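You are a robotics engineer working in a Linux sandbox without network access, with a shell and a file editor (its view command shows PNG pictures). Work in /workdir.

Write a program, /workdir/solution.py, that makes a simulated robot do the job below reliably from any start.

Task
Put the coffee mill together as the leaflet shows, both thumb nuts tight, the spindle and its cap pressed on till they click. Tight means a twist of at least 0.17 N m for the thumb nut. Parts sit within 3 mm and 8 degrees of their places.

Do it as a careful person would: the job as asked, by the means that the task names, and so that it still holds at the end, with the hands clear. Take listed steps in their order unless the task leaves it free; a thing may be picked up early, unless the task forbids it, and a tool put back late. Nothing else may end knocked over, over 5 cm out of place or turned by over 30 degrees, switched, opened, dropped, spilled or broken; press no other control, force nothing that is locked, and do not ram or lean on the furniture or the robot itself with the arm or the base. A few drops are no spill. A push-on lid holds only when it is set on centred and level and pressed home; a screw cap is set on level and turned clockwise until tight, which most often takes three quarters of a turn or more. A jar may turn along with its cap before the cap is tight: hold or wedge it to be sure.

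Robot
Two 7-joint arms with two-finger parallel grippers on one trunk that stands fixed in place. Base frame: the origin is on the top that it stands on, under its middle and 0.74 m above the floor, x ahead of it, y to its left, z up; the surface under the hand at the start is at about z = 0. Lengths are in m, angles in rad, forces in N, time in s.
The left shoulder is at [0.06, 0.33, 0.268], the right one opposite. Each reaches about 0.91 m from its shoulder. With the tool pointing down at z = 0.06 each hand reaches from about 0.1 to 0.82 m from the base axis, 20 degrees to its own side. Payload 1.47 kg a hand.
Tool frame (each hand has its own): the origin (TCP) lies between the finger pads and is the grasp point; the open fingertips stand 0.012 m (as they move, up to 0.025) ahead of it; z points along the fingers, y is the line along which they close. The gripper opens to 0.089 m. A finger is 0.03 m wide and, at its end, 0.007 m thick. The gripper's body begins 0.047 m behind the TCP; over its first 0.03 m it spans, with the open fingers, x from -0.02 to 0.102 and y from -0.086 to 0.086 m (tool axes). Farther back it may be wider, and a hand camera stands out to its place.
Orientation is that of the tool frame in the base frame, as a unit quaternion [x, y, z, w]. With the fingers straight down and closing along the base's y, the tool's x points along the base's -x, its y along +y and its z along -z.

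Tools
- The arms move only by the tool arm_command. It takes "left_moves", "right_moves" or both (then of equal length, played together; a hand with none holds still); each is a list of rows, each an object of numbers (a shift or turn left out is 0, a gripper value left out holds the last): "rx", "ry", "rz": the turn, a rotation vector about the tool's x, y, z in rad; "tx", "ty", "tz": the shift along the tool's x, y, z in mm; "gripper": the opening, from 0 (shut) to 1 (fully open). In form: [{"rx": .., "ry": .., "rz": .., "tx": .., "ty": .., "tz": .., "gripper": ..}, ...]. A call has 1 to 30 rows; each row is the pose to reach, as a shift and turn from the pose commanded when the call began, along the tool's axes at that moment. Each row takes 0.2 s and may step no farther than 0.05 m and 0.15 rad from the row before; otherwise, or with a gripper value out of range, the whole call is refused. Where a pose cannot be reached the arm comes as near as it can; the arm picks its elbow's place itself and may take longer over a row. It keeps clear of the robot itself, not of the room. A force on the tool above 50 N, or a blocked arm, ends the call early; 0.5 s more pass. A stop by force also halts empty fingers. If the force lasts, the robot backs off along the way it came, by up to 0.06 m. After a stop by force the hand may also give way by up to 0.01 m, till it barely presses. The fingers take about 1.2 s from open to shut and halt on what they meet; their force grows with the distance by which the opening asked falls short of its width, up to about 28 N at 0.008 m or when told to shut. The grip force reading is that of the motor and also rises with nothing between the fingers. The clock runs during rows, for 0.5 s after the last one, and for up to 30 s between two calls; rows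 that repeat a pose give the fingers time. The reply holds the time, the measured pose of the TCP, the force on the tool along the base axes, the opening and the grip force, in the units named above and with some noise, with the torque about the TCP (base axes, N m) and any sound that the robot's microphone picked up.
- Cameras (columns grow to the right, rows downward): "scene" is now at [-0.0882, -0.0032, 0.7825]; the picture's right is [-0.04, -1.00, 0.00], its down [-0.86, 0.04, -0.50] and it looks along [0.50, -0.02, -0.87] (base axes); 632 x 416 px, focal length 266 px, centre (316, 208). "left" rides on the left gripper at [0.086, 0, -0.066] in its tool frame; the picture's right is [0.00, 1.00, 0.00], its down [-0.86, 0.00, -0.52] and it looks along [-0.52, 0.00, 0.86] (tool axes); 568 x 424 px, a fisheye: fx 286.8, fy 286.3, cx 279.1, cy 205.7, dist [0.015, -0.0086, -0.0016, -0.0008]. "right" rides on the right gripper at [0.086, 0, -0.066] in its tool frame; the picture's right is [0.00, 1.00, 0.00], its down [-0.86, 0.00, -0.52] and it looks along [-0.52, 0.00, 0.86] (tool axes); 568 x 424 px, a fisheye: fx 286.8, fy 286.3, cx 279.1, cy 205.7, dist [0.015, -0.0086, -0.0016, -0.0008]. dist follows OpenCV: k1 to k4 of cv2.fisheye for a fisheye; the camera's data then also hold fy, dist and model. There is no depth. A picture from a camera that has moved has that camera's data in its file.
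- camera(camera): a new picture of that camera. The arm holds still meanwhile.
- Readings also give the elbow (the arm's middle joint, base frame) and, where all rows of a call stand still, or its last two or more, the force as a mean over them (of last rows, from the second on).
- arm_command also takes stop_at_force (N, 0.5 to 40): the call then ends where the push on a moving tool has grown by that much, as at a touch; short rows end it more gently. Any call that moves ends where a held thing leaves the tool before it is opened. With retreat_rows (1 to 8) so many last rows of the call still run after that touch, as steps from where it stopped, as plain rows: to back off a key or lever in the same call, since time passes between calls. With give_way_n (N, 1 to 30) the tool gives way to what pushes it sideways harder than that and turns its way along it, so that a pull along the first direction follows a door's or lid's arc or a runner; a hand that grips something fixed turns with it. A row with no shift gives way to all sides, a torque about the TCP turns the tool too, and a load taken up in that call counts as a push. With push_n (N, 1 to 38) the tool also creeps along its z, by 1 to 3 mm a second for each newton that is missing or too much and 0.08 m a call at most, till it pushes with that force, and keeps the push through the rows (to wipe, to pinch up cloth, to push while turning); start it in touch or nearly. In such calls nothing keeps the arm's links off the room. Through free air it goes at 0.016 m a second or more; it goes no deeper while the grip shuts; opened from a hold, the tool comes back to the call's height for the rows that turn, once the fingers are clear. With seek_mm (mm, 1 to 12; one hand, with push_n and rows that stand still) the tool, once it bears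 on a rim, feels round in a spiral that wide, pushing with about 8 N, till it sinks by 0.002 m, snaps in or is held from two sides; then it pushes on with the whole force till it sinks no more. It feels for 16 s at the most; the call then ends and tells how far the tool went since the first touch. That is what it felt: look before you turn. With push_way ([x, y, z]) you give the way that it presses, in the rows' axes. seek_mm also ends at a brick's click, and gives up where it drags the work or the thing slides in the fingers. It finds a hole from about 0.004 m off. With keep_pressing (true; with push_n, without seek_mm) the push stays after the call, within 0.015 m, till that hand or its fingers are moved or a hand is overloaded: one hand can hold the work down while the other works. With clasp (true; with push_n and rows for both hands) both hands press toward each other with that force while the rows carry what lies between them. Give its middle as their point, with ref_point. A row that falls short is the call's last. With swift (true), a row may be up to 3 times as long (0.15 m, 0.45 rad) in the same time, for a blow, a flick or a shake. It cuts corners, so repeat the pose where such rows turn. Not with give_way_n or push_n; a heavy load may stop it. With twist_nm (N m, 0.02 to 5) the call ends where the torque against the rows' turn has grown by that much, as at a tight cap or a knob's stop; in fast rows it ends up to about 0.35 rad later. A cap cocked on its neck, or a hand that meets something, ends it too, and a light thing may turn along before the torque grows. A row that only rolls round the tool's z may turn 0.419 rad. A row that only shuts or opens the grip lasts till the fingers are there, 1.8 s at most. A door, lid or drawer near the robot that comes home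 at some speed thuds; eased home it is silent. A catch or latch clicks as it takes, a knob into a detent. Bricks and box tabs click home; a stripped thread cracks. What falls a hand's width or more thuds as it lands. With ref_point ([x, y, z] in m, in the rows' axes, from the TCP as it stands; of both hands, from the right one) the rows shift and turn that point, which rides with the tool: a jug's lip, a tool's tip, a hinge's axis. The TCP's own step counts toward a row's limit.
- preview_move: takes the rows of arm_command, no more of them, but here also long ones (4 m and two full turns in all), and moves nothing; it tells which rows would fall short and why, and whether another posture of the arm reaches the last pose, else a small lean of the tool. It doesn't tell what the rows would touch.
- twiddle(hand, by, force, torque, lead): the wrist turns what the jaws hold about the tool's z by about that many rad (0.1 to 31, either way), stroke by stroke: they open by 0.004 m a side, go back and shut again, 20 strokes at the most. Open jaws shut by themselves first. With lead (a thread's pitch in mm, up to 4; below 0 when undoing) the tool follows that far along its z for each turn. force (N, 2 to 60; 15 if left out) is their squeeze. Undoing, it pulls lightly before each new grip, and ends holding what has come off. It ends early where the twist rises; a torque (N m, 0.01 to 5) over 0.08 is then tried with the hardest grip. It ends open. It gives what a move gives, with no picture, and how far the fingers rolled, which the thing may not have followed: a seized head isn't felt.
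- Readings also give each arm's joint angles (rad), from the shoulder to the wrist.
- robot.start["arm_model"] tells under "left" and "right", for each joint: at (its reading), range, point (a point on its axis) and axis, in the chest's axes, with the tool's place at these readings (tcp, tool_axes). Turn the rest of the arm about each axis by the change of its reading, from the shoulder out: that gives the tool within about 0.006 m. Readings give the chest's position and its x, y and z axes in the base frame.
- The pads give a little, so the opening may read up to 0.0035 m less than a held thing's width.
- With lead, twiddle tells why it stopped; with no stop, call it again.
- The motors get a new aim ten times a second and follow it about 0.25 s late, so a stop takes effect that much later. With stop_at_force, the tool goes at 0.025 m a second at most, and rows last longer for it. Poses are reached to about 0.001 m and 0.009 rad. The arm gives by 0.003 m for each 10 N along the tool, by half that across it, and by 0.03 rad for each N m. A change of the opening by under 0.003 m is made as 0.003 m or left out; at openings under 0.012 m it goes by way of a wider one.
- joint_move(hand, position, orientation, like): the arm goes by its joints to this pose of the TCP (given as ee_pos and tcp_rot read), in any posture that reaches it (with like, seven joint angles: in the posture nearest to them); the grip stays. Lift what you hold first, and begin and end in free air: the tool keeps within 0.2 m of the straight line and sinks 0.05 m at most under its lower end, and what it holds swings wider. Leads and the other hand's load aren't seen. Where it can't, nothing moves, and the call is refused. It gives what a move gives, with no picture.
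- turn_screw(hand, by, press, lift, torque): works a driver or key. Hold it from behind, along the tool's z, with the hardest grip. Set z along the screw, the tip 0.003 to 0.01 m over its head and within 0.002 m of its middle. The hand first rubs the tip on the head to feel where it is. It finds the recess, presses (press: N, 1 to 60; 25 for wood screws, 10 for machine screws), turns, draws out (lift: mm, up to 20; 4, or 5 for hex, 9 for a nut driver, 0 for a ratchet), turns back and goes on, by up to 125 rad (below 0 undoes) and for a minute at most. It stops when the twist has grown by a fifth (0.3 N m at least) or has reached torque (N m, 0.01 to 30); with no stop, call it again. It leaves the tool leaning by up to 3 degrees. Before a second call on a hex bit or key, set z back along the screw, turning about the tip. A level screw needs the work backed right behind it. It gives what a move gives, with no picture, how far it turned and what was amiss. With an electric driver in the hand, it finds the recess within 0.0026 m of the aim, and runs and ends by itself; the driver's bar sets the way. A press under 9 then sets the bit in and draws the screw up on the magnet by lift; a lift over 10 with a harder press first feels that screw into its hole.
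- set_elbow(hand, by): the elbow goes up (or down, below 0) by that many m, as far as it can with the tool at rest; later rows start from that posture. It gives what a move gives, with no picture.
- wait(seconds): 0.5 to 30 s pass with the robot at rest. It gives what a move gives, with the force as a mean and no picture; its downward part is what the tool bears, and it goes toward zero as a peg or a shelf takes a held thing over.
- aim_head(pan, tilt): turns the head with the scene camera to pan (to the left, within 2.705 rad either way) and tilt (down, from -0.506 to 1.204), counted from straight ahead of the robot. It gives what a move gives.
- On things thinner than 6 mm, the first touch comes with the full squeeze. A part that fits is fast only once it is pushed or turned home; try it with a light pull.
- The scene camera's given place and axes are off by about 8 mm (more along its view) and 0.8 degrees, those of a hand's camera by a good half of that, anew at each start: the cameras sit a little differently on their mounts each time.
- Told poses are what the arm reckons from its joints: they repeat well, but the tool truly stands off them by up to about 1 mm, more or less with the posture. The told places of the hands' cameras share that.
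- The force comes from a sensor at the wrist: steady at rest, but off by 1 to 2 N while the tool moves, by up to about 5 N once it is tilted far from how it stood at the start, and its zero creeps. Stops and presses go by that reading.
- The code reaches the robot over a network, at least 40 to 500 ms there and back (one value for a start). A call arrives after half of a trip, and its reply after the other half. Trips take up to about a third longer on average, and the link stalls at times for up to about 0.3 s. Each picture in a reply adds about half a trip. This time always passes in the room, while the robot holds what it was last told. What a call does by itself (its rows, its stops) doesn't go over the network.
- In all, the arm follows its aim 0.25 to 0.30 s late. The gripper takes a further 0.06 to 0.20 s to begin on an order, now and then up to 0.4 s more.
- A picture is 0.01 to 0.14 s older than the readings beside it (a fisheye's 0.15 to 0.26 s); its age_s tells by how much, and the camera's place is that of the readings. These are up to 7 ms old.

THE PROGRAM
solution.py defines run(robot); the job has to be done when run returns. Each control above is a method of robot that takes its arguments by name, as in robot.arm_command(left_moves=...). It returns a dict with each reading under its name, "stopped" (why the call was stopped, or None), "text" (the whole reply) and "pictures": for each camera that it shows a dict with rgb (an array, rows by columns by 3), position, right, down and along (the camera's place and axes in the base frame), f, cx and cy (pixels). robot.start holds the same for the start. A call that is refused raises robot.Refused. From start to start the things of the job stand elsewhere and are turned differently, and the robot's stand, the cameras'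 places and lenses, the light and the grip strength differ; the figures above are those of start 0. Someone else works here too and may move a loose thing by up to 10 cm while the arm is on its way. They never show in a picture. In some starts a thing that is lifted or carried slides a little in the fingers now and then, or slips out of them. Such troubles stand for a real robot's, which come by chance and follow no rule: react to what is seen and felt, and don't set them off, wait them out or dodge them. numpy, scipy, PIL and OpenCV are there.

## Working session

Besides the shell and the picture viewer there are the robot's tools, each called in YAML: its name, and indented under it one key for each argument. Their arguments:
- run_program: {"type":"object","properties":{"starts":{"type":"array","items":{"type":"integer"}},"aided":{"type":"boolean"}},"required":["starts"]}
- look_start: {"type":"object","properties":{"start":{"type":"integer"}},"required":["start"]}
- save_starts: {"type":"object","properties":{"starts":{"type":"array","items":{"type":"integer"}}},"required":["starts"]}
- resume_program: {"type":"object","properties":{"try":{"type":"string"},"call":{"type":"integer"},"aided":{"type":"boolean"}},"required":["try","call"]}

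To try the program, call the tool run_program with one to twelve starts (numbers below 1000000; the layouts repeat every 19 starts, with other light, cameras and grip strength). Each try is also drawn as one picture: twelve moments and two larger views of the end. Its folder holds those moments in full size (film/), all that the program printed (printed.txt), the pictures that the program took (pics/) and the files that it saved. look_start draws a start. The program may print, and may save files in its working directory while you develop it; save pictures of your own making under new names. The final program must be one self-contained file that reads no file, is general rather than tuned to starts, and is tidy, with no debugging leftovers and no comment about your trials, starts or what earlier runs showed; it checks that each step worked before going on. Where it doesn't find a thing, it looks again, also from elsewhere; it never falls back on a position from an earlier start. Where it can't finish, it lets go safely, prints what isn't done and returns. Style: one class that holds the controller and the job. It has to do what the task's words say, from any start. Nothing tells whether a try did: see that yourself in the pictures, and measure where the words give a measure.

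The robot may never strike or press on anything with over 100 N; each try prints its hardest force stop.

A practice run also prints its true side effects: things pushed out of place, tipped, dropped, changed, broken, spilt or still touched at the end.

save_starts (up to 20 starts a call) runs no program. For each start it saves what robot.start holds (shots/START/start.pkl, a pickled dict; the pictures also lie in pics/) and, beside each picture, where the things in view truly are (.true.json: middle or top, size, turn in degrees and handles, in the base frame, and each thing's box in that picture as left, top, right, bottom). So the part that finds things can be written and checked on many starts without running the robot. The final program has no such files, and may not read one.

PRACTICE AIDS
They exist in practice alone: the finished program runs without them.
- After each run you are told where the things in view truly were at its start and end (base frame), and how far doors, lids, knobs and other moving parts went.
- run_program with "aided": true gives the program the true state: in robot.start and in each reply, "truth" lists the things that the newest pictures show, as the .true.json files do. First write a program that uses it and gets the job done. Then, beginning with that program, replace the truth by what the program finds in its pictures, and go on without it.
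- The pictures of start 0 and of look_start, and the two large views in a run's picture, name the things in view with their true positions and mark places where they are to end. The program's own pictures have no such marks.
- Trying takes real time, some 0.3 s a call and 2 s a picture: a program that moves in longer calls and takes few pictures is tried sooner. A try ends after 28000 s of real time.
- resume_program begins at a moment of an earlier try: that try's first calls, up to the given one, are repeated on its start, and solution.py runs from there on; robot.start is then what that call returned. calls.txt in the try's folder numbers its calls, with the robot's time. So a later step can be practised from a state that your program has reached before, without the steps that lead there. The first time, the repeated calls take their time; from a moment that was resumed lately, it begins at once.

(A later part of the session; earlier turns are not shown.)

```bash
cd /workdir && cat src/g_motion.py src/j_search.py
```

```text
class Trouble(Exception):
    """A step did not go as it should."""


class NoWay(Trouble):
    """The arm cannot get there."""


class MillAssembler:
    """Drives the robot and puts the coffee mill together."""

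    def __init__(self, robot):
        self.robot = robot
        self.now = robot.start
        self.mount = dict.fromkeys(HANDS, MOUNT)
        self.wood = {}
        self.chance = np.random.default_rng(0)
        self.room = FLOOR
        self.fixtures = []
        self.boards = []
        self.stands = []
        self.unseen = slabs([((-100, 900), (-900, 900), (0, 150))])
        self.barred = []
        self.case = None
        self.case_in_doubt = False
        self.place_in_doubt = None
        self.loose = []
        self.last_seen = {}
        self.doubts = []
        self.vain_searches = Counter()
        self.set_aside = set()
        self.built = {}
        self.held = dict.fromkeys(HANDS)
        self.busy = HANDS[0]
        self.snapped = False

    # ------------------------------------------------------------ readings and plain moves

    def surprise(self, what, place):
        """A trouble which may mean that things near a place no longer lie as they did."""
        self.place_in_doubt = place * [1, 1, 0]
        return Trouble(what)

    def call(self, control, **arguments):
        """Uses a control, and heeds what was heard and whether a held part is still there."""
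        try:
            reply = getattr(self.robot, control)(**arguments)
        except self.robot.Refused as refusal:
            raise NoWay(str(refusal)) from None
        if "left_ee_pos" not in reply:
            return reply
        self.now, heard = reply, str(reply.get("heard"))
        self.snapped |= "snap" in heard or "click" in heard
        if "pop" in heard:
            self.snapped = False
            for name in {"spindle", "cap"} & set(self.built):
                self.built[name].home = False
        for hand, part in self.held.items():
            if part and (self.opening(hand) < part.grip.width - 5 or "left the tool" in str(reply["stopped"])):
                self.held[hand] = None
                self.last_seen[part.kind] = self.tool(hand)[:3, 3]
                self.set_fingers(hand, part.grip.width + 4)
                raise self.surprise("the " + part.kind + " slipped out of the fingers", self.tool(hand)[:3, 3])
        return reply

    def tool(self, hand):
        return pose(1000 * np.array(self.now[hand + "_ee_pos"]),
                    Rotation.from_quat(self.now[hand + "_tcp_rot"]).as_matrix())

    def joints(self, hand):
        return np.array(self.now[hand + "_joint angles"])

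    def opening(self, hand):
        return 1000 * self.now[hand + "_opening"]

    def force(self, hand):
        return np.array(self.now[hand + "_ft_force"])

    def is_at(self, hand, goal, within=3.0):
        step = step_between(self.tool(hand), goal)
        return length(step[:3]) < within and length(step[3:]) < 0.03

    def follow(self, hand, poses, **options):
        """Moves through poses, one to a row where they are near enough; tells whether it got to the last."""
        way = [self.tool(hand)]
        for T in poses:
            step = step_between(way[-1], T)
            count = int(max(length(step[:3]) / 40, length(step[3:]) / 0.12)) + 1
            way += [nudged(way[-1], step * (k + 1) / count) for k in range(count)]
        for first in range(1, len(way), 30):
            stretch = way[first:first + 30]
            rows = [dict(zip(("tx", "ty", "tz", "rx", "ry", "rz"), step_between(self.tool(hand), T).tolist()))
                    for T in stretch]
            reply = self.call("arm_command", **{hand + "_moves": rows}, **options)
            if "out of reach" in reply["text"] and not self.is_at(hand, stretch[-1], 1.8):
                self.barred.append((hand, stretch[-1]))
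            if reply["stopped"] or not self.is_at(hand, stretch[-1], 5):
                return False
        return True

    def glide(self, hand, goal, pace=35.0, **options):
        """Moves straight to goal by pace millimetres a row."""
        return self.follow(hand, line(self.tool(hand), goal, pace)[1:], **options)

    def lift(self, hand, by, pace=20.0, **options):
        return self.glide(hand, shifted(self.tool(hand), by * EZ), pace, **options)

    def set_fingers(self, hand, opening):
        self.call("arm_command", **{hand + "_moves": [{"gripper": float(np.clip(opening / WIDEST, 0, 1))}]})

    # ------------------------------------------------------------ ways through the room

    def mill(self, without=()):
        """The case and the parts on it, as obstacles."""
        if self.case is None:
            return []
        return [moved(part_body("case"), self.case)] + [
            moved(part_body(part.kind), self.case @ part.pose)
            for name, part in self.built.items() if name not in without]

    def loose_bodies(self, without=()):
        return [moved(part_body(p.kind), p.pose) for p in self.loose if not any(p is w for w in without)]

    def things(self, without=()):
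        """All that stands on the table."""
        return [*self.fixtures, *FRAME, *self.mill(), *self.loose_bodies(without)]

    def obstacles(self, hand, without=(), parked=True):
        """What a hand has to keep off, with the other arm at its rest or else where it now is."""
        other = other_hand(hand)
        tools, balls, radii = arm_frames(other, rest_joints(other) if parked else self.joints(other))
        balls = [*zip(balls[0], radii + 25), *((apply(tools[0], at), 75) for at in ((0, 0, -45), (50, 0, -95)))]
        arm = body([tube((-r, r), r, "robot", frame=pose(at)) for at, r in balls], 60)
        return [*self.room, *self.unseen, *self.fixtures, *KEEP_OFF[hand], *self.mill(), arm,
                *self.loose_bodies(without)]

    def arm_is_clear(self, hand, joints, obstacles):
        """Which rows of joint angles keep the arm off the obstacles and off its own foot."""
        _, balls, radii = arm_frames(hand, joints)
        own = KEEP_OFF[hand][0]
        clear = np.all(depth_in_any(own.solids, balls[:, 4:]) < -radii[4:], 1)
        low, high = balls.min((0, 1)) - 90, balls.max((0, 1)) + 90
        for o in obstacles:
            if o is not own and np.all(o.low < high) and np.all(o.high > low):
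                clear &= np.all(depth_in_any(o.solids, balls) < -radii - 8, 1)
        return clear

    def is_barred(self, hand, T):
        """Whether the hand has lately failed to get to a pose like this."""
        return any(h == hand and length(step_between(B, T) / np.repeat([60, 0.4], 3)) < 1 for h, B in self.barred)

    def posture(self, hand, poses, obstacles):
        """The best joint angles at the first pose from which the arm can go on through the others.

        Gives them with their awkwardness, or None.
        """
        later = cost = None
        for T in poses[::-1]:
            q = [] if self.is_barred(hand, T) else postures(hand, T)
            q = q[self.arm_is_clear(hand, q, obstacles)] if len(q) else q
            if not len(q):
                return None
            tight = np.maximum(0, 0.45 - np.minimum(q - JOINT_LOW, JOINT_HIGH - q))
            own = 0.5 * q[:, 2] ** 2 + 0.25 * q[:, 4] ** 2 + 12 * (tight ** 2).sum(1) + 1.5 * (q[:, 5] < 0)
            own = own / len(poses)
            if later is not None:
                change = length(q[:, None] - later)
                own += np.min(np.where(change < 1.3, 0.3 * change ** 2 + cost, np.inf), 1)
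            later, cost = q, own
        best = np.argmin(cost + 0.02 * length(later - self.joints(hand)))
        return Record(joints=later[best], cost=cost[best]) if np.isfinite(cost[best]) else None

    def load(self, hand):
        """The hand and what it holds, as one body in the tool's frame."""
        own, part = hand_body(round(self.opening(hand))), self.held[hand]
        return joined(own, moved(part_body(part.kind), part.hold)) if part else own

    def swing_is_clear(self, hand, start, end, obstacles, gap=15):
        """Whether a swing of the joints keeps clear, and keeps near the straight way as joint_move demands."""
        way = np.linspace(start, end, int(np.abs(end - start).max() / 0.08) + 3)
        tools = arm_frames(hand, way)[0]
        places = tools[:, :3, 3]
        stray = length(places[:, None] - np.linspace(places[0], places[-1], 20)).min(1).max()
        return (stray < 190 and places[:, 2].min() > places[[0, -1], 2].min() - 45
                and self.arm_is_clear(hand, way[1:], obstacles).all()
                and clearance(self.load(hand), tools, obstacles, gap) >= gap)

    def swing_to(self, hand, goal, joints):
        """Moves by the joints, and tells whether the robot would. An arm that meets something goes back."""
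        def stopped(T, like):
            return self.call("joint_move", hand=hand, position=(T[:3, 3] / 1000).tolist(), like=like.tolist(),
                             orientation=Rotation.from_matrix(T[:3, :3]).as_quat().tolist())["stopped"]

        before = self.tool(hand), self.joints(hand)
        try:
            if not stopped(goal, joints):
                return True
        except NoWay:
            return False
        self.barred.append((hand, goal))
        stopped(*before)
        raise Trouble("the arm met something on its way")

    def route(self, hand, start, end, obstacles, tries):
        """Joint angles to swing through from start to end: straight, or by a waypoint drawn by chance."""
        if not tries:
            return [end] if self.swing_is_clear(hand, start, end, obstacles) else None
        for spread in np.linspace(0.3, 1.5, tries):
            middle = start + self.chance.uniform(0.15, 0.85) * (end - start)
            T = arm_frames(hand, middle)[0][0]
            by = spread * self.chance.normal(size=4)
            at = np.minimum(T[:3, 3] + [80 * by[0] + 30, 70 * by[1], 60 * abs(by[2])], [900, 900, 520])
            via = postures(hand, pose(at, turn(0.7 * by[3] * EZ) @ T[:3, :3]))
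            via = via[self.arm_is_clear(hand, via, obstacles)] if len(via) else via
            if len(via):
                via = via[np.argmin(length(via - middle))]
                if (self.swing_is_clear(hand, via, end, obstacles)
                        and self.swing_is_clear(hand, start, via, obstacles)):
                    return [via, end]
        return None

    def travel(self, hand, goal, then=()):
        """Takes the hand over everything to goal, in a posture that also suits the poses after it."""
        self.park(other_hand(hand))
        self.busy = hand
        if not (self.cross(hand, goal, then) or self.cross(hand, rest_pose(hand)) and self.cross(hand, goal, then)):
            self.barred.append((hand, goal))
            raise NoWay("no way for the arm")

    def cross(self, hand, goal, then=()):
        """Rises no more than it must, swings across and comes down."""
        obstacles, load = self.obstacles(hand, parked=False), self.load(hand)
        for tries, height in itertools.product((0, 14), (0, 100, 140, 180, 220, 260, 300, 350)):
            here, joints = self.tool(hand), self.joints(hand)
            end = way_out(load, goal, height, obstacles)
            start = None if end is None else way_out(load, here, height, obstacles)
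            plan = start is not None and self.posture(hand, [*line(end, goal, 80)[:-1], goal, *then], obstacles)
            if not plan:
                continue
            risen = joints[None] if self.is_at(hand, start) else np.r_[postures(hand, start), [joints + 1]]
            stops = self.route(hand, risen[np.argmin(length(risen - joints))], plan.joints, obstacles, tries)
            if not stops:
                continue
            if not self.is_at(hand, start):
                self.glide(hand, start)
                if not self.swing_is_clear(hand, self.joints(hand), stops[0], obstacles, 8):
                    continue
            if (all(self.swing_to(hand, arm_frames(hand, via)[0][0], via) for via in stops[:-1])
                    and self.swing_to(hand, end, plan.joints)):
                return self.is_at(hand, goal) or self.glide(hand, goal)
        return False

    def park(self, hand, height=460):
        rest = rest_pose(hand, height)
        if self.is_at(hand, rest, 10) or self.cross(hand, rest):
            return
        self.rise(hand)
        self.draw_in(hand)
        if not (self.cross(hand, rest) or self.swing_to(hand, rest, rest_joints(hand))):
            raise NoWay("no way for the arm to its rest")

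    def rise(self, hand):
        """Takes a hand straight up over the mill's height, as far as nothing is above it."""
        height = self.tool(hand)[2, 3]
        if height < 230:
            self.lift(hand, 230 - height, stop_at_force=15)

    def draw_in(self, hand):
        """Brings the hand straight toward its shoulder, away from whatever it stands near, and points it down."""
        T = self.tool(hand)
        out = (T[:3, 3] - shoulder(hand)) * [1, 1, 0]
        T[:3, 3] = shoulder(hand) * [1, 1, 0] + 250 * unit(out) + max(T[2, 3], 300) * EZ
        if self.glide(hand, T) and T[2, 2] > -0.95:
            self.glide(hand, pose(T[:3, 3], swing(T[:3, 2], -EZ) @ T[:3, :3]))

    # ------------------------------------------------------------ taking pictures

    def look(self, hand):
        self.call("wait", seconds=0.5)
        view = make_view(self.call("camera", camera=hand)["pictures"][hand], hand)
        view.tool, view.wood = self.tool(hand), self.wood.get(hand)
        view.camera = view.tool @ self.mount[hand]
        view.blinds = placed(gripper(round(self.opening(hand))), view.tool)
        del view.blinds[1:5]
        return view

    def vantage(self, hand, target, distance, heading, slant, apart=(), subject=()):
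        """A tool pose from which the camera sees target, as near as may be to the wished direction.

        heading is the side of the target on which the camera stands and slant its angle from
        straight above; apart lists directions that have been looked from already.
        """
        obstacles, load = self.obstacles(hand), self.load(hand)
        screens = [s for thing in self.things(subject) for s in thing.solids if depth_in(s, target) < -12]
        options = []
        for turned, tipped, far in itertools.product(np.arange(-180, 180, 20) * DEG,
                                                     np.array([0, -15, 15, -30]) * DEG, (1, 1.2, 1.5, 2)):
            way = np.sin(slant + tipped) * level_way(heading + turned) + np.cos(slant + tipped) * EZ
            alike = sum(max(0, 0.7 - angle_between(way, other)) for other in apart)
            cost = 0.5 * abs(turned) + 2 * abs(tipped) + 3 * (far - 1) + 8 * alike
            options.append((cost, way * distance * far, tool_axes(heading + turned, slant + tipped - 31 * DEG)))
        best = None
        for cost, offset, axes in sorted(options, key=lambda o: o[0]):
            if best and cost > best[0]:
                break
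            T = pose(target + offset - axes @ MOUNT[:3, 3], axes)
            if clearance(load, [T, shifted(T, 40 * EZ), shifted(T, 90 * EZ)], obstacles, 17) < 17:
                continue
            plan = self.posture(hand, [T], obstacles)
            if plan and not hidden(screens, target[None], target + offset)[0]:
                if best is None or cost + plan.cost < best[0]:
                    best = cost + plan.cost, T

    def look_at(self, hand, target, distance, heading, slant=31 * DEG, earlier=(), subject=()):
        """A view of a point, in a list that is empty if the hand gets to no place to look from."""
        target = np.asarray(target, float)
        apart = [view.camera[:3, 3] - target for view in earlier]
        for _ in range(3):
            T = self.vantage(hand, target, distance, heading, slant, apart, subject)
            if T is None:
                break
            with suppress(NoWay):
                self.travel(hand, T)
                return [self.look(hand)]
        return []
    # ------------------------------------------------------------ searching

    def scan(self, hand, places):
        """Views from above of places on the hand's side of the table."""
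        return [view for x, y, heading, slant in places for view in self.look_at(
            hand, (x, y * SIDE[hand], 0), 320, heading * DEG * SIDE[hand], slant * DEG)]

    def survey(self):
        """Finds the room, the case, the boards and the parts; the right arm, which has more room, goes first."""
        self.case, self.fixtures, self.boards, self.stands, self.loose = None, [], [], [], []
        for hand in HANDS:
            self.draw_in(hand)
        view = self.overview()
        self.find_room(view)
        self.case = self.spot_case(view)
        views = []
        for hand in ("right", "left"):
            views += self.study_case(hand) + self.scan(hand, MAIN_PLACES)
            self.refine_room(views)
        self.find_opening(views)
        self.learn_wood(views)
        self.find_boards(views)
        self.find_parts(views)
        self.unseen = []

    def look_round(self, point, distance, slant, count, subject=()):
        """Views of a point from different sides, by the hand that is nearer to it."""
        views = []
        for hand in sorted(HANDS, key=lambda h: length(shoulder(h) - point) + 400 * bool(self.held[h])):
            while len(views) < count:
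                heading = heading_of(point - shoulder(hand)) + (-0.9, 0.9, 2.5)[len(views) % 3]
                more = self.look_at(hand, point, distance, heading, slant * DEG, views, subject)
                if not more:
                    break
                views += more
        return views

    def lose(self, part):
        self.loose = [p for p in self.loose if p is not part]
        self.last_seen[part.kind] = middle_of(part)

    def doubt(self, part):
        """Makes it less likely that what was taken for a part is taken for it again."""
        self.doubts.append((part.kind, middle_of(part)))
        part.sure = False

    def find_more(self, views):
        """Looks for the missing parts in new views; what is found has yet to be seen from near by."""
        known = len(self.loose)
        self.find_parts(views)
        for part in self.loose[known:]:
            part.sure = False

    def look_again(self):
        """Brings the parts up to date around a place where something unforeseen has happened."""
        place, self.place_in_doubt, known = self.place_in_doubt, None, list(map(id, self.loose))
        views = self.look_round(place, 300, 22, 2)
        for part in self.loose:
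            seen = length(middle_of(part) - place) < 220 and self.views_of(middle_of(part), views, 2)
            print("  again", part.kind, seen and round(max(rating([view], part.kind, part.pose)[0] for view in seen), 2))
            if seen and max(rating([view], part.kind, part.pose)[0] for view in seen) < 0.35:
                self.lose(part)
        if views:
            self.find_more(views)
        if list(map(id, self.loose)) != known:
            self.barred.clear()

    def fetch(self, name):
        """The loose part for a step; one that is missing is sought where it last was, then everywhere."""
        kind, views = STEPS[name].kind, []
        for places in (None, MAIN_PLACES, FAR_PLACES):
            if any(p.kind == kind for p in self.loose):
                break
            if places:
                views += [view for hand in HANDS for view in self.scan(hand, places)]
            elif kind in self.last_seen:
                views += self.look_round(self.last_seen[kind] * [1, 1, 0], 300, 22, 2)
            if views:
                self.find_more(views)
        parts = [p for p in self.loose if p.kind == kind]
        if not parts:
            self.doubts.clear()
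            self.vain_searches[kind] += 1
            raise Trouble("the " + kind + " was not found")
        return min(parts, key=lambda p: (not p.level, length(middle_of(p) - self.case[:3, 3])))

    def inspect(self, part):
        """Looks at a part from near by, to learn for sure what it is and how it lies."""
        at = middle_of(part)
        views = self.look_round(at, 150 + 1.5 * length(SHAPES[part.kind].hull).max(), 35, 3, [part])
        self.lose(part)
        found = [self.settle(part.kind, part.pose, views), *self.on_stands([part.kind], views)]
        alike = {kind for kind in self.missing() if SHAPES[kind].solids[0].stuff == SHAPES[part.kind].solids[0].stuff}
        for kind in sorted(alike | {part.kind}):
            found += [self.match(kind, at, views, tilts) for tilts in ((0,), odd_tilts(kind))]
        print("  inspected", [(p.kind, round(p.score, 2), round(angle_between(p.pose[:3, 2], EZ) / DEG)) for p in found])
        best = max(found, key=lambda p: p.score + 0.1 * (p.kind == part.kind))
        best.sure = True
        least = max(0.45, (0.62 if SHAPES[best.kind].round else 0.53) - 0.08 * self.vain_searches[best.kind])
        self.admit([best], least)
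        if best.score <= least:
            self.doubt(part)
            self.place_in_doubt = at * [1, 1, 0]
```

```bash
cd /workdir && cat src/i_parts.py src/k_handle.py
```

```text
    # ------------------------------------------------------------ finding boards and parts

    def learn_wood(self, views):
        """Takes each camera's picture of the table's wood as the measure for its colours."""
        spots = apply(self.table, grid((300, 450), 25))
        for hand in HANDS:
            pixels = [(view, project(view, spots)) for view in views if view.hand == hand]
            seen = np.concatenate([tints(sample(v.rgb, p[None]))[0, in_picture(v, p, 40)] for v, p in pixels])
            self.wood[hand] = np.median(seen[(seen[:, 1] > 0.03) & (seen[:, 2] < -0.06)], 0)
        for view in views:
            view.wood = self.wood[view.hand]

    def screens(self, view):
        """The solids that may hide a loose part from a view."""
        return view.blinds + [s for o in (*FRAME, *self.fixtures[:1], *self.mill()) for s in o.solids]

    def table_cells(self):
        return apply(self.table, grid((388, 592), 4) + 14 * EZ).reshape(-1, 195, 3)

    def table_map(self, views, stuff):
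        """For each cell of the table, the odds that this stuff lies there."""
        cells = self.table_cells()
        total, weights = 0, 0.01
        for view in views:
            if "cells" not in view.fields:
                eye, pixels, coarse = view.camera[:3, 3], project(view, cells), cells[::3, ::3]
                free = ~hidden(self.screens(view), coarse.reshape(-1, 3), eye).reshape(coarse.shape[:2])
                free = cv2.erode(cv2.resize(free.astype(np.float32), cells.shape[1::-1]), None) > 0.99
                sharpness = (300 * eye[2] / length(cells - eye) ** 2) ** 4
                weight = np.minimum(sharpness, 3) * free * in_picture(view, pixels, 8)
                view.fields["cells"] = np.float32(pixels), np.float32(weight)
            pixels, weight = view.fields["cells"]
            total, weights = total + weight * likeness(view, stuff, pixels), weights + weight
        return total / weights

    def views_of(self, point, views, count):
        """The views that show a point best, from different sides."""
        views = [v for v in views if in_picture(v, project(v, point), 25)]
        around = point + [[0, 0, 0], [9, 9, 0], [-9, 9, 0], [0, -12, 0]]
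        views = [v for v in views if not hidden(self.screens(v), around, v.camera[:3, 3]).any()]
        chosen = []
        while views and len(chosen) < count:
            def cost(view):
                way = view.camera[:3, 3] - point
                alike = sum(max(0, 0.5 - angle_between(way, v.camera[:3, 3] - point)) for v in chosen)
                return length(way) * (1 + alike + max(0, angle_between(way, EZ) - 0.7))
            costs = [cost(view) for view in views]
            if chosen and min(costs) > 620:
                break
            chosen.append(views.pop(int(np.argmin(costs))))
        return chosen

    def find_boards(self, views):
        """Finds the two blue boards, and the parts that are still on their stands."""
        cells = self.table_cells()
        labels, count = ndimage.label(ndimage.binary_opening(self.table_map(views, "blue") > 0.5, iterations=2))
        sizes = ndimage.sum_labels(labels > 0, labels, range(1, count + 1))
        patches = [cells[labels == k + 1, :2] for k in np.argsort(sizes)[::-1][:2] if sizes[k] > 1200]
        if len(patches) == 1 and len(patches[0]) > 4500:
            halves = patches[0][:, 1] > np.median(patches[0][:, 1])
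            patches = [patches[0][halves], patches[0][~halves]]
        for patch in patches:
            (x, y), _, angle = cv2.minAreaRect(patch.astype(np.float32))
            seen = self.views_of(np.array([x, y, 8]), views, 4)
            poses = [pose((x, y, 0), turn(EZ * (angle + a + b) * DEG)) for a in (0, 90) for b in (-4, -2, 0, 2, 4)]
            T = best_match(seen, SHAPES["board"], poses, grid(15, 3), 1.5)
            T = fit(seen, SHAPES["board"], T, sliding(4, 0.03), (4, 2)).pose
            options = []
            for kind, half in itertools.product(STANDS, (0, np.pi)):
                board = T @ spin(EZ * half)
                parts = [self.settle(k, board @ pose(at), views, on_stand=True) for k, at in STANDS[kind].items()]
                score = sum(agreement(v, SHAPES[kind], board, np.zeros((1, 3)))[0] / len(seen) for v in seen)
                options.append((score + 0.3 * max(p.score for p in parts), kind, board, parts))
            _, kind, board, parts = max(options, key=lambda option: option[0])
            self.boards.append(board)
            self.fixtures.append(moved(part_body(kind), board))
            self.stands += [(k, board @ pose(at)) for k, at in STANDS[kind].items()]
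            self.loose += [part for part in parts if part.score > 0.5]

    def on_stands(self, kinds, views):
        """Parts of these kinds as they would be if they were on their stands."""
        return [self.settle(kind, T, views, on_stand=True) for kind, T in self.stands if kind in kinds]

    def rested(self, kind, T):
        """A pose that is all but resting on flat ground, made to rest on it."""
        thing, axis = SHAPES[kind], T[:3, 2]
        if np.ptp(self.ground(apply(T, thing.hull))):
            return T
        if abs(axis[2]) < 0.08 and kind != "grip":
            T = pose(apply(T, thing.middle), swing(axis, axis * [1, 1, 0]) @ T[:3, :3]) @ pose(-thing.middle)
        hull = apply(T, thing.hull)
        gap = hull[:, 2].min() - self.ground(hull[0])
        return shifted(T, -gap * EZ) if abs(gap) < 4.5 else T

    def settle(self, kind, T, views, on_stand=False):
        """A part as the views show it near a pose; one that is all but level is taken as level."""
        thing = SHAPES[kind]
        views = self.views_of(apply(T, thing.middle), views, 4)
        if not views:
            return Record(kind=kind, pose=T, score=0.0, views=[], level=False, sure=False)
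        about = 1e-4 if thing.round else 0.15
        level, doubt = on_stand, 0.2 * (len(views) == 1) - 0.15 * on_stand
        if not on_stand:
            T = fit(views, thing, T, [4, 4, 3, 0.25, 0.25, about], (4, 3, 2)).pose
            T = T @ end_over_end(kind) if kind in SAME_BOTH_ENDS and T[2, 2] < 0 else T
            hull, tilt = apply(T, thing.hull), angle_between(T[:3, 2], EZ)
            under = self.ground(hull)
            play = 0.05 if np.ptp(under) else 0.085 if kind == "crank" else 0.3
            level = tilt < play and abs(hull[:, 2].min() - under.max()) < 4.5
            if level:
                T = pose(apply(T, thing.middle), upright(T)[:3, :3]) @ pose(-thing.middle)
                T[2, 3] = under.max()
            else:
                gap = clearance(part_body(kind), [shifted(T, 4 * EZ)], self.things(), 3)
                propped = np.ptp(under) > 0 or -1.5 < gap < 2.7
                steady = propped or abs(np.sin(2 * tilt)) < 0.64 and (tilt > 1 or kind == "crank")
                doubt += (0.04 if steady else 0.15) + 0.05 * max(0, abs((hull[:, 2] - under).min()) - 1.2)
                if thing.round:
                    T = pose(T[:3, 3], turn(EZ * heading_of(T[:3, 2])) @ turn(EY * tilt))
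        if level:
            T = fit(views, thing, T, sliding(2.5, about / 3), (3, 2)).pose
        score = float(rating(views, kind, T)[0] - doubt)
        score -= 0.2 * sum(k == kind and length(at - apply(T, thing.middle)) < 25 for k, at in self.doubts)
        return Record(kind=kind, pose=T if level else self.rested(kind, T), score=score, level=level,
                      views=[] if level else views, sure=on_stand or (level and score > 0.72 and len(views) > 1))

    def match(self, kind, at, views, tilts):
        """The part of this kind, resting on the ground near a point, that suits the views best."""
        thing = SHAPES[kind]
        seen = self.views_of(at, views, 2 + thing.round)
        if not seen:
            return self.settle(kind, pose(at), [])
        found, size = [], length(thing.hull - thing.middle).max()
        for axes in attitudes(kind, tilts):
            T = pose(at, axes) @ pose(-thing.middle)
            shifts, hull = grid(6 + 0.6 * size, 1.8 + size / 40), apply(T, thing.hull[::len(thing.hull) // 40 + 1])
            rests = (self.ground(hull + shifts[:, None]) - hull[:, 2]).max(1)
            sunk = self.ground(at + shifts) - hull[:, 2].min()
            shifts[:, 2] = rests if thing.round or any(tilts) else (rests + sunk) / 2
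            scores = rating(seen, kind, T, shifts, 0.6 + size / 70)
            found.append((scores.max(), shifted(T, shifts[np.argmax(scores)])))
        chosen = []
        for _, T in sorted(found, key=lambda item: -item[0]):
            if len(chosen) < 3 and all(length(step_between(T, other)[3:]) > 0.3 for other in chosen):
                chosen.append(T)
        return max((self.settle(kind, T, views) for T in chosen), key=lambda part: part.score)

    def candidates(self, kind, views, count):
        """Points where the table shows a patch of a part's stuff and size that nothing known explains."""
        thing, cells = SHAPES[kind], self.table_cells()
        stuff = thing.solids[0].stuff
        odds = self.table_map(views, stuff)
        if kind == "ring":
            odds = np.maximum(odds, self.table_map(views, "dark"))
        x, y, _ = np.moveaxis(apply(inverse(self.leaflet), cells), -1, 0)
        odds[(np.abs(y) < 222) & (np.abs(x - 20) < 30)] = 0
        for known in self.loose:
            hull = apply(known.pose, SHAPES[known.kind].hull)
            if known.kind != "spindle" or not known.level:
                marks = apply(inverse(self.table), hull)[:, :2] / 4 + np.array(odds.shape[::-1]) // 2
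                cv2.fillConvexPoly(odds, cv2.convexHull(marks.round().astype(np.int32)), 0)
        size = max(thing.solids[0].half[1], 7) / 4
        odds[:5] = odds[-5:] = odds[:, -5:] = 0
        response = cv2.GaussianBlur(odds, (0, 0), 0.6 * size) - cv2.GaussianBlur(odds, (0, 0), 1.8 * size)
        if thing.round and kind != "spindle":
            xx, xy, yy = (ndimage.gaussian_filter(odds, 0.8 * size, order) for order in ((0, 2), (1, 1), (2, 0)))
            response -= 0.5 * size ** 2 * np.hypot(xx - yy, 2 * xy)
        for _ in range(count):
            best = np.unravel_index(np.argmax(response), response.shape)
            if response[best] > 0.04:
                yield cells[best]
            response[length(cells - cells[best]) < 6 * size + 12] = 0

    def missing(self):
        kinds = [step.kind for name, step in STEPS.items() if name not in self.built]
        for part in (*self.loose, *filter(None, self.held.values())):
            if part.kind in kinds:
                kinds.remove(part.kind)
        return kinds

    def admit(self, parts, least):
        """Takes the best of the parts found as known, if they are missed and stand in no other's place."""
        for part in sorted(parts, key=lambda p: -p.score):
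            inside = apply(part.pose, np.concatenate(list(innards(part.kind).values())))
            taken = any(length(middle_of(p) - middle_of(part)) < 16
                        or np.mean(depth_in_any(placed(SHAPES[p.kind].solids, p.pose), inside) > 0) > 0.2
                        for p in self.loose)
            if part.score > least and part.kind in self.missing() and not taken:
                self.loose.append(part)

    def find_parts(self, views):
        """Looks for the missing parts in the views: first standing as they should, then any way round."""
        found = []
        for kind in sorted(set(self.missing()), key=lambda k: SHAPES[k].round):
            found += [self.match(kind, at, views, (0,)) for at in self.candidates(kind, views, 3 + (kind == "nut"))]
        self.admit(found, 0.78)
        found += self.on_stands(self.missing(), views)
        for kind in sorted(set(self.missing())):
            for at in self.candidates(kind, views, 4):
                found += [self.match(kind, at, views, tilts) for tilts in ((0,), odd_tilts(kind))]
        self.admit(found, 0.5)
        print("  known", [(p.kind, round(p.score, 2), round(angle_between(p.pose[:3, 2], EZ) / DEG)) for p in self.loose if not p.sure], "missing", self.missing())
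    # ------------------------------------------------------------ planning a grip

    def site(self, hand, kind, T, way_in, spare, turns=None, without=()):
        """A place where a hand is to close on a part or let it go.

        way_in lists the shifts through which the hand comes, spare the openings beyond the waist
        that it may have, and turns the changes of the part's pose that do as well.
        """
        return Record(hand=hand, pose=T, way_in=way_in, spare=spare, turns=turns or turnings(kind), reach={},
                      obstacles=self.obstacles(hand, without))

    def upright_site(self, hand, kind, T, rise, spare=(9, 5), **options):
        way_in = [h * EZ for h in np.linspace(rise, 0, int(rise / 14) + 2)]
        return self.site(hand, kind, T, way_in, spare, **options)

    def place_site(self, hand, name, without=()):
        step = STEPS[name]
        if name != "drawer":
            return self.upright_site(hand, step.kind, self.seat(name), step.way + HOVER, without=without)
        way_in = [self.case[:3, :3] @ (0, HALF_OUT - out, up)
                  for out, up in ((ALL_OUT, 60), (ALL_OUT, 30), (ALL_OUT, 0), (68, 0), (HALF_OUT, 0))]
        return self.site(hand, name, self.drawer_at(HALF_OUT), way_in, (9,), without=without)

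    def rest_site(self, hand, part, spot, tilt):
        """A site just over a spot, for the part at this tilt and turned any way."""
        thing, poses = SHAPES[part.kind], []
        for side, axis in itertools.product({tilt, -tilt}, [EY, EX] if tilt and not thing.round else [EY]):
            T = spin(axis * side * DEG) @ pose(-thing.middle)
            T[2, 3] += 3 - apply(T, thing.hull)[:, 2].min()
            poses += [pose(spot, turn(EZ * a * DEG)) @ T for a in range(0, 360, 15)]
        return self.upright_site(hand, part.kind, poses[0], 45, (12, 7), without=[part],
                                 turns=[inverse(poses[0]) @ T for T in poses])

    def seat(self, name):
        """The pose in which a part is to sit."""
        return self.case @ (self.built["crank"].pose @ GRIP_SEAT if name == "grip" else STEPS[name].pose)

    def drawer_at(self, out, up=0.0, aside=0.0):
        return self.case @ shifted(STEPS["drawer"].pose, (aside, -out, up))

    def stance(self, site, grip):
        """The best way to stand at a site with this grip, or None."""
        def reached(T):
            poses = [shifted(T, by) for by in (site.way_in[0] + 70 * EZ, site.way_in[0], 0 * EZ)]
            return T[2, 2] < (0.1 if T[2, 3] > 70 else -0.5) and self.posture(site.hand, poses, site.obstacles)

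        goals = [site.pose @ turned @ grip.pose for turned in site.turns]
        if (grip.side, grip.lean) not in site.reach:
            plans = map(reached, goals)
            site.reach[grip.side, grip.lean] = sorted((plan.cost, k) for k, plan in enumerate(plans) if plan)
        best = None
        for awkward, k in site.reach[grip.side, grip.lean]:
            if best and best.cost < awkward + 0.12:
                break
            poses = [shifted(goals[k], by) for by in site.way_in]
            for extra in site.spare:
                opening = round(grip.width + extra)
                load = hand_body(opening)
                if clearance(load, poses[-1:], site.obstacles, 1) < 0.4:
                    continue
                gap = clearance(load, poses, site.obstacles[1:], 8)
                cost = awkward + 0.8 / (max(gap, 0) + 0.6) + 0.04 * (site.spare[0] - extra)
                if (gap >= 0.4 and (best is None or cost < best.cost) and reached(goals[k])
                        and any(way_out(load, poses[0], h, site.obstacles) is not None for h in (220, 300))):
                    best = Record(cost=cost, turn=site.turns[k], opening=opening, goal=goals[k], first=poses[0])
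                if gap > 3:
                    break
        return best

    def plan(self, part, target, choices=None, without=()):
        """The hand and grip with which a part is best taken from where it lies to a site, or None."""
        best = None
        for rank, hand in enumerate(sorted(HANDS, key=lambda h: length(shoulder(h) - part.pose[:3, 3]))):
            source = self.upright_site(hand, part.kind, part.pose, 55, (14, 9, 6), without=without)
            site = target(hand)
            for grip in choices or grips(part.kind):
                cost = grip.cost + 0.4 * rank
                if best and best.cost < cost + 0.3:
                    break
                pick = self.stance(source, grip)
                place = pick and self.stance(site, grip)
                if place and (best is None or cost + pick.cost + place.cost < best.cost):
                    best = Record(cost=cost + pick.cost + place.cost, hand=hand, grip=grip, pick=pick,
                                  end=site.pose @ place.turn, spot=None)
        return best

    def ground(self, points):
        """The height of the table or board under points."""
        over = [np.all(np.abs(apply(inverse(T), points)[..., :2]) < BOARD.half[:2], -1) for T in self.boards]
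        return 2 * BOARD.half[2] * np.any([np.zeros(np.shape(points)[:-1], bool), *over], 0)

    def drawer_path(self):
        """The drawer at places along its way into the case."""
        return [self.drawer_at(out, 0.5) for out in np.linspace(ALL_OUT, 0, 6)]

    def free_spots(self, part):
        """Flat, free places within easy reach where a part could be set down, the best ones first."""
        things, thing = self.things(), SHAPES[part.kind]
        if "drawer" not in self.built:
            things += [moved(part_body("drawer"), T) for T in self.drawer_path()]
        spots = apply(self.table, grid((320, 520), 20))
        gaps = spatial.cKDTree(np.concatenate([t.points[:, :2] for t in things])).query(spots[:, :2])[0]
        gaps -= length(thing.hull - thing.middle).max()
        reach = np.min([length(spots - shoulder(hand) * [1, 1, 0]) for hand in HANDS], 0)
        tall = [s for t in (*self.room, *self.fixtures[:1], *FRAME) for s in t.solids]
        cramped = np.maximum(0, 160 + depth_in_any(tall, spots + 200 * EZ))
        cost = (length(spots - part.pose[:3, 3]) / 250 + np.abs(reach - 300) / 100 + 40 / np.clip(gaps, 1, 60)
                + np.maximum(0, 190 - length(spots - self.case[:3, 3])) / 50 + cramped / 30)
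        x, y, _ = apply(inverse(self.leaflet), spots).T
        cost[(gaps < 8) | (spots[:, 0] < 120) | (x > -50) & (np.abs(y) < 280)] = np.inf
        spots[:, 2] = self.ground(spots)
        for _ in range(6):
            spot = spots[np.argmin(cost)]
            if np.isfinite(cost.min()):
                yield spot
            cost[length(spots - spot) < 90] = np.inf

    def drags(self, part):
        """Shifts by which a part could slide into the open, the best ones first; it is not to roll."""
        things, own = self.things([part]), part_body(part.kind)
        rims = np.concatenate([t.points for t in things])
        rims = spatial.cKDTree(rims[rims[:, 2] > apply(part.pose, own.points)[:, 2].min() + 3, :2])
        solids = [s for t in (*things, *self.room[1:]) for s in t.solids]
        raised, found = shifted(part.pose, 2 * EZ), []
        least = min(clearance(own, [raised], things, 1), 0) - 1
        for heading, distance in itertools.product(range(0, 360, 10), (25, 50, 75, 100)):
            way = level_way(heading * DEG)
            if clearance(own, line(raised, shifted(raised, distance * way), 8), things, 1) > least:
                end = middle_of(part) + distance * way
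                room = min(rims.query(end[:2])[0] / 35, 1) + min(-depth_in_any(solids, end + 65 * EZ) / 100, 1)
                rolling, upsetting = abs(np.cross(part.pose[:3, 2], way)[2]), part.pose[:3, 2] @ way
                found.append((distance / 400 + 0.5 * rolling + 0.1 * upsetting - room, distance * way))
        return [shift for _, shift in sorted(found, key=lambda item: item[0])]

    def plan_aside(self, part, name=None, without=()):
        """A plan to set a part down on a free spot, as near to upright as can be.

        With the name of its step, the spot is one from which it is easily taken on to its seat.
        """
        up, plans = part.pose[2, 2], []
        for tilt in rest_tilts(part.kind, up < -0.5):
            for spot in self.free_spots(part) if up < 0.5 or not tilt else ():
                plan = self.plan(part, lambda hand: self.rest_site(hand, part, spot, tilt),
                                 grips(part.kind, up < -0.5), without)
                if plan:
                    there = Record(kind=part.kind, pose=upright(plan.end, spot[2]))
                    onward = name and tilt < 45 and self.plan(there, lambda hand: self.place_site(hand, name, [part]))
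                    plan.spot, plan.onward = spot, onward.cost if onward else 20
                    if not name or tilt > 45 or plan.onward < 2:
                        return plan
                    plans.append(plan)
            if plans:
                return min(plans, key=lambda plan: plan.cost + plan.onward)
        return None

    def moves(self, name, part):
        """What could be moved next, the best first: the part to its seat, or it or another out of the way."""
        def straight(*without):
            return self.plan(part, lambda hand: self.place_site(hand, name, [part, *without]), without=without)

        others = [p for p in self.loose if p is not part]
        near = [p for p in others if length(middle_of(p) - middle_of(part)) < 100]
        if name == "drawer":
            gaps = [clearance(part_body(name), self.drawer_path(), [moved(part_body(p.kind), p.pose)], 60)
                    for p in others]
            yield from ((p, self.plan_aside(p), None) for p, gap in zip(others, gaps) if gap < 5)
            near += [p for p, gap in zip(others, gaps) if gap < 60]
        direct = straight()
        aside = (not direct or direct.cost > 4.5) and self.plan_aside(part, name)
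        if direct and not (aside and aside.onward < direct.cost - 1.5):
            yield part, direct, name
        elif not direct:
            yield from ((p, self.plan_aside(p), None) for p in near if straight(p))
        yield part, aside, None
        if straight(*near) or self.plan_aside(part, without=near):
            yield from ((p, self.plan_aside(p), None) for p in sorted(near, key=lambda p: p.kind in self.set_aside))
```

```bash
cd /workdir; cat dev_full.py; cat ed.py; ls runs | tail -30
```

```text
import os; os.environ['OPENBLAS_NUM_THREADS']='1'
import sys; sys.path.insert(0,'/workdir')
from devrun import *
import contextlib
RESUME=None
STOP=None
DROPS=None
class Stop(Exception): pass
def run(robot):
    rec=Rec(robot); m=rec.m=MillAssembler(rec); t0=time.process_time(); last='ended'
    work=MillAssembler.work_on
    def hooked(self,name):
        if not self.unseen and name!=rec.tag and not any(self.held.values()):
            rec.tag=name; checkpoint(m,rec,name)
            if name==STOP: raise Stop()
        work(self,name)
    MillAssembler.work_on=hooked
    take=MillAssembler.take; rng=np.random.default_rng(start_no()); todo=list(DROPS or (rng.choice(list(STEPS),3,replace=False) if 100<=start_no()<200 else []))
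    def dropping(self,part,plan,step):
        take(self,part,plan,step)
        if step in todo:
            todo.remove(step); hand=plan.hand; held=self.held[hand]
            self.lift(hand,rng.uniform(30,90)); self.glide(hand,self.tool(hand)@spin(EY*rng.choice([-1,1])*rng.uniform(10,30)*DEG))
            self.held[hand]=None; self.last_seen[held.kind]=self.tool(hand)[:3,3]; self.set_fingers(hand,held.grip.width+12)
            raise Trouble('TEST DROP of the '+held.kind)
    MillAssembler.take=dropping
    insp=MillAssembler.inspect
    def inspecting(self,part):
        insp(self,part)
        for t in getattr(rec,'latest',[]):
            if NAMES.get(t['name'])==part.kind: print('    TRUE',part.kind,t['centre'],'tilt',t['tilt'],'| believed',[middle_of(p).round(1).tolist() for p in self.loose if p.kind==part.kind])
    MillAssembler.inspect=inspecting
    with contextlib.redirect_stdout(rec.log):
      try:
        if RESUME: restore(m,'/workdir/runs/'+RESUME)
        else: rec.tag='survey'
        m.assemble()
      except Stop: last='stopped'
      except Exception as e: print(traceback.format_exc()); last=f'FAILED at {rec.tag}: {e!r}'
    rec.log.flush()
    text=open('log.txt').read()
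    print(last,'todo',m.to_do()[:1],'cpu',round(time.process_time()-t0),'troubles',text.count('Trouble at'),'pokes',text.count('  poke'),'pops',text.count('pop'),'thuds',text.count('thud'))
    rec.save()
def sub(f,a,b):
    f='/workdir/src/'+f+'.py' if '.' not in f else f
    s=open(f).read(); assert s.count(a)==1,(f,a,s.count(a)); open(f,'w').write(s.replace(a,b))
028_start48
028_start49
028_start50
028_start51
029_start22
029_start35
029_start37
029_start43
029_start45
029_start49
030_start43
030_start45
030_start49
030_start52
030_start53
030_start55
030_start56
030_start58
030_start59
030_start65
030_start69
030_start70
031_start101
031_start102
031_start103
031_start104
031_start105
031_start106
031_start43
031_start53
```

```bash
cd /workdir && cat lg.sh; for r in 031_start43 031_start103; do echo == $r; grep -n -i "spindle" runs/$r/log.txt | head -40; done
```

```text
#!/bin/bash
# usage: lg.sh run [from-pattern]
grep -v -E '^[0-9]+ (t=|camera)' runs/$1/log.txt | cut -c1-${W:-170}
== 031_start43
108:--- checkpoint spindle after call 109 t 241.2
109:  plan spindle | spindle spindle left 0 81.5 0.4
115:  located spindle [ 0.18 -1.15 -0.  ] 0.48 0.55
121:    TRUE hold spindle [-1.06 -0.35 -0.25] tilt 0 0.3 
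127:    TRUE hold spindle [-0.58 -0.65 12.65] tilt 0 0.3 SLID
143:Trouble at 278 s, with the spindle: the spindle would not go on.
147:    TRUE hold spindle [-0.1   0.04 12.87] tilt 0 0.3 SLID
190:Trouble at 329 s, with the spindle: the spindle would not go on.
194:    TRUE hold spindle [-0.1   0.29 12.58] tilt 1 0.1 SLID
207:Trouble at 346 s, with the spindle: the spindle would not go on.
224:  inspected [('spindle', -0.73, 1), ('spindle', -0.1, 0), ('spindle', 0.09, 0), ('spindle', 0.54, 90)]
225:    TRUE spindle [0.142, -0.02, 0.004] tilt 90 | believed []
242:  known [('nut', 0.79, 0), ('hopper', 0.75, 11), ('collar', 0.69, 0)] missing ['spindle']
247:  known [('nut', 0.79, 0), ('hopper', 0.75, 11), ('collar', 0.69, 0), ('spindle', np.float64(0.63), 90)] missing []
255:  inspected [('spindle', np.float64(0.65), 90), ('spindle', np.float64(0.04), 0), ('spindle', np.float64(0.06), 0), ('spindle', np.float64(0.65), 90)]
256:    TRUE spindle [0.142, -0.02, 0.004] tilt 90 | believed [[142.8, -22.1, 3.8]]
257:  plan spindle | spindle spindle right -90 76.0 4.9
262:  located spindle [ 0.   -2.02 -0.19] 0.86 0.65
268:Trouble at 466 s, with the spindle: the fingers did not close on the spindle.
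277:  inspected [('spindle', np.float64(-0.24), 90), ('spindle', np.float64(0.03), 0), ('spindle', np.float64(-0.13), 0), ('spindle', np.float64(0.3), 80)]
278:    TRUE spindle [0.191, 0.026, 0.004] tilt 90 | believed []
297:  known [('nut', 0.79, 0), ('hopper', 0.75, 11), ('collar', 0.69, 0), ('spindle', np.float64(0.5), 79)] missing []
312:  inspected [('spindle', np.float64(-0.17), 79), ('spindle', 0.0, 0), ('spindle', np.float64(-0.34), 0), ('spindle', np.float64(0.21), 90)]
313:    TRUE spindle [0.191, 0.026, 0.004] tilt 90 | believed []
334:  known [('nut', 0.79, 0), ('hopper', 0.75, 11), ('collar', 0.69, 0)] missing ['spindle']
341:  known [('nut', 0.79, 0), ('hopper', 0.75, 11), ('collar', 0.69, 0)] missing ['spindle']
365:  known [('nut', 0.79, 0), ('hopper', 0.75, 11), ('collar', 0.69, 0), ('spindle', np.float64(0.63), 90)] missing []
373:  inspected [('spindle', np.float64(0.74), 90), ('spindle', np.float64(0.17), 0), ('spindle', np.float64(-0.27), 0), ('spindle', np.float64(0.75), 90)]
374:    TRUE spindle [0.191, 0.026, 0.004] tilt 90 | believed [[190.8, 26.4, 3.8]]
375:  plan spindle | spindle spindle right 90 76.0 4.3
380:  located spindle [-0.    0.46 -0.93] 0.94 0.75
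386:    TRUE hold spindle [ 0.62  1.07 -0.2 ] tilt 90 90.0 
392:    TRUE hold spindle [ 0.24 -0.67  0.06] tilt 180 0.3 
427:Trouble at 748 s, with the spindle: the spindle slipped out of the fingers.
== 031_start103
123:--- checkpoint spindle after call 126 t 297.2
124:  plan spindle | spindle spindle left 0 81.5 0.5
130:  located spindle [-0.14  0.28 -0.  ] 0.56 0.69
136:    TRUE hold spindle [-0.42  0.45 -0.25] tilt 0 0.2 
141:Trouble at 321 s, with the spindle: TEST DROP of the spindle.
146:  known [('collar', 1.01, 25), ('hopper', 0.84, 12), ('spindle', 0.74, 75)] missing []
153:  inspected [('spindle', 0.79, 71), ('spindle', 0.43, 0), ('spindle', 0.27, 0), ('spindle', 0.65, 76)]
154:    TRUE spindle [0.351, 0.242, 0.032] tilt 112 | believed [[352.4, 241.4, 29.4]]
155:  plan spindle | spindle spindle left -14 94.0 1.9
159:  located spindle [-0.02 -0.16 -0.06] -0.19 0.79
160:Trouble at 366 s, with the spindle: the spindle is no longer where it was.
178:  known [('collar', 1.01, 25), ('hopper', 0.84, 12), ('spindle', 0.69, 90)] missing []
185:  inspected [('spindle', 0.35, 90), ('spindle', 0.43, 0), ('spindle', 0.33, 0), ('spindle', 0.55, 82)]
186:    TRUE spindle [0.351, 0.242, 0.032] tilt 112 | believed []
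203:  known [('collar', 1.01, 25), ('hopper', 0.84, 12)] missing ['spindle']
208:  known [('collar', 1.01, 25), ('hopper', 0.84, 12)] missing ['spindle']
229:  known [('collar', 1.01, 25), ('hopper', 0.84, 12)] missing ['spindle']
254:  known [('collar', 1.01, 25), ('hopper', 0.84, 12)] missing ['spindle']
255:Trouble at 587 s, with the spindle: the spindle was not found.
262:  known [('collar', 1.01, 25), ('hopper', 0.84, 12), ('spindle', 0.55, 79)] missing []
269:  inspected [('spindle', 0.57, 75), ('spindle', 0.62, 0), ('spindle', 0.46, 0), ('spindle', 0.66, 75)]
270:    TRUE spindle [0.351, 0.242, 0.032] tilt 112 | believed [[352.6, 241.5, 25.5]]
271:  plan spindle | spindle spindle left 19 96.5 2.4
275:  located spindle [0.29 0.51 0.92] 0.74 0.66
281:    TRUE hold spindle [ 4.06 -0.35 -1.11] tilt 112 72.5 SLID
287:    TRUE hold spindle [ 4.18 -0.5   0.13] tilt 176 0.1 SLID
296:Trouble at 671 s, with the spindle: the spindle would not go on.
300:    TRUE hold spindle [ 2.58  0.33 -0.96] tilt 176 0.1 SLID
```

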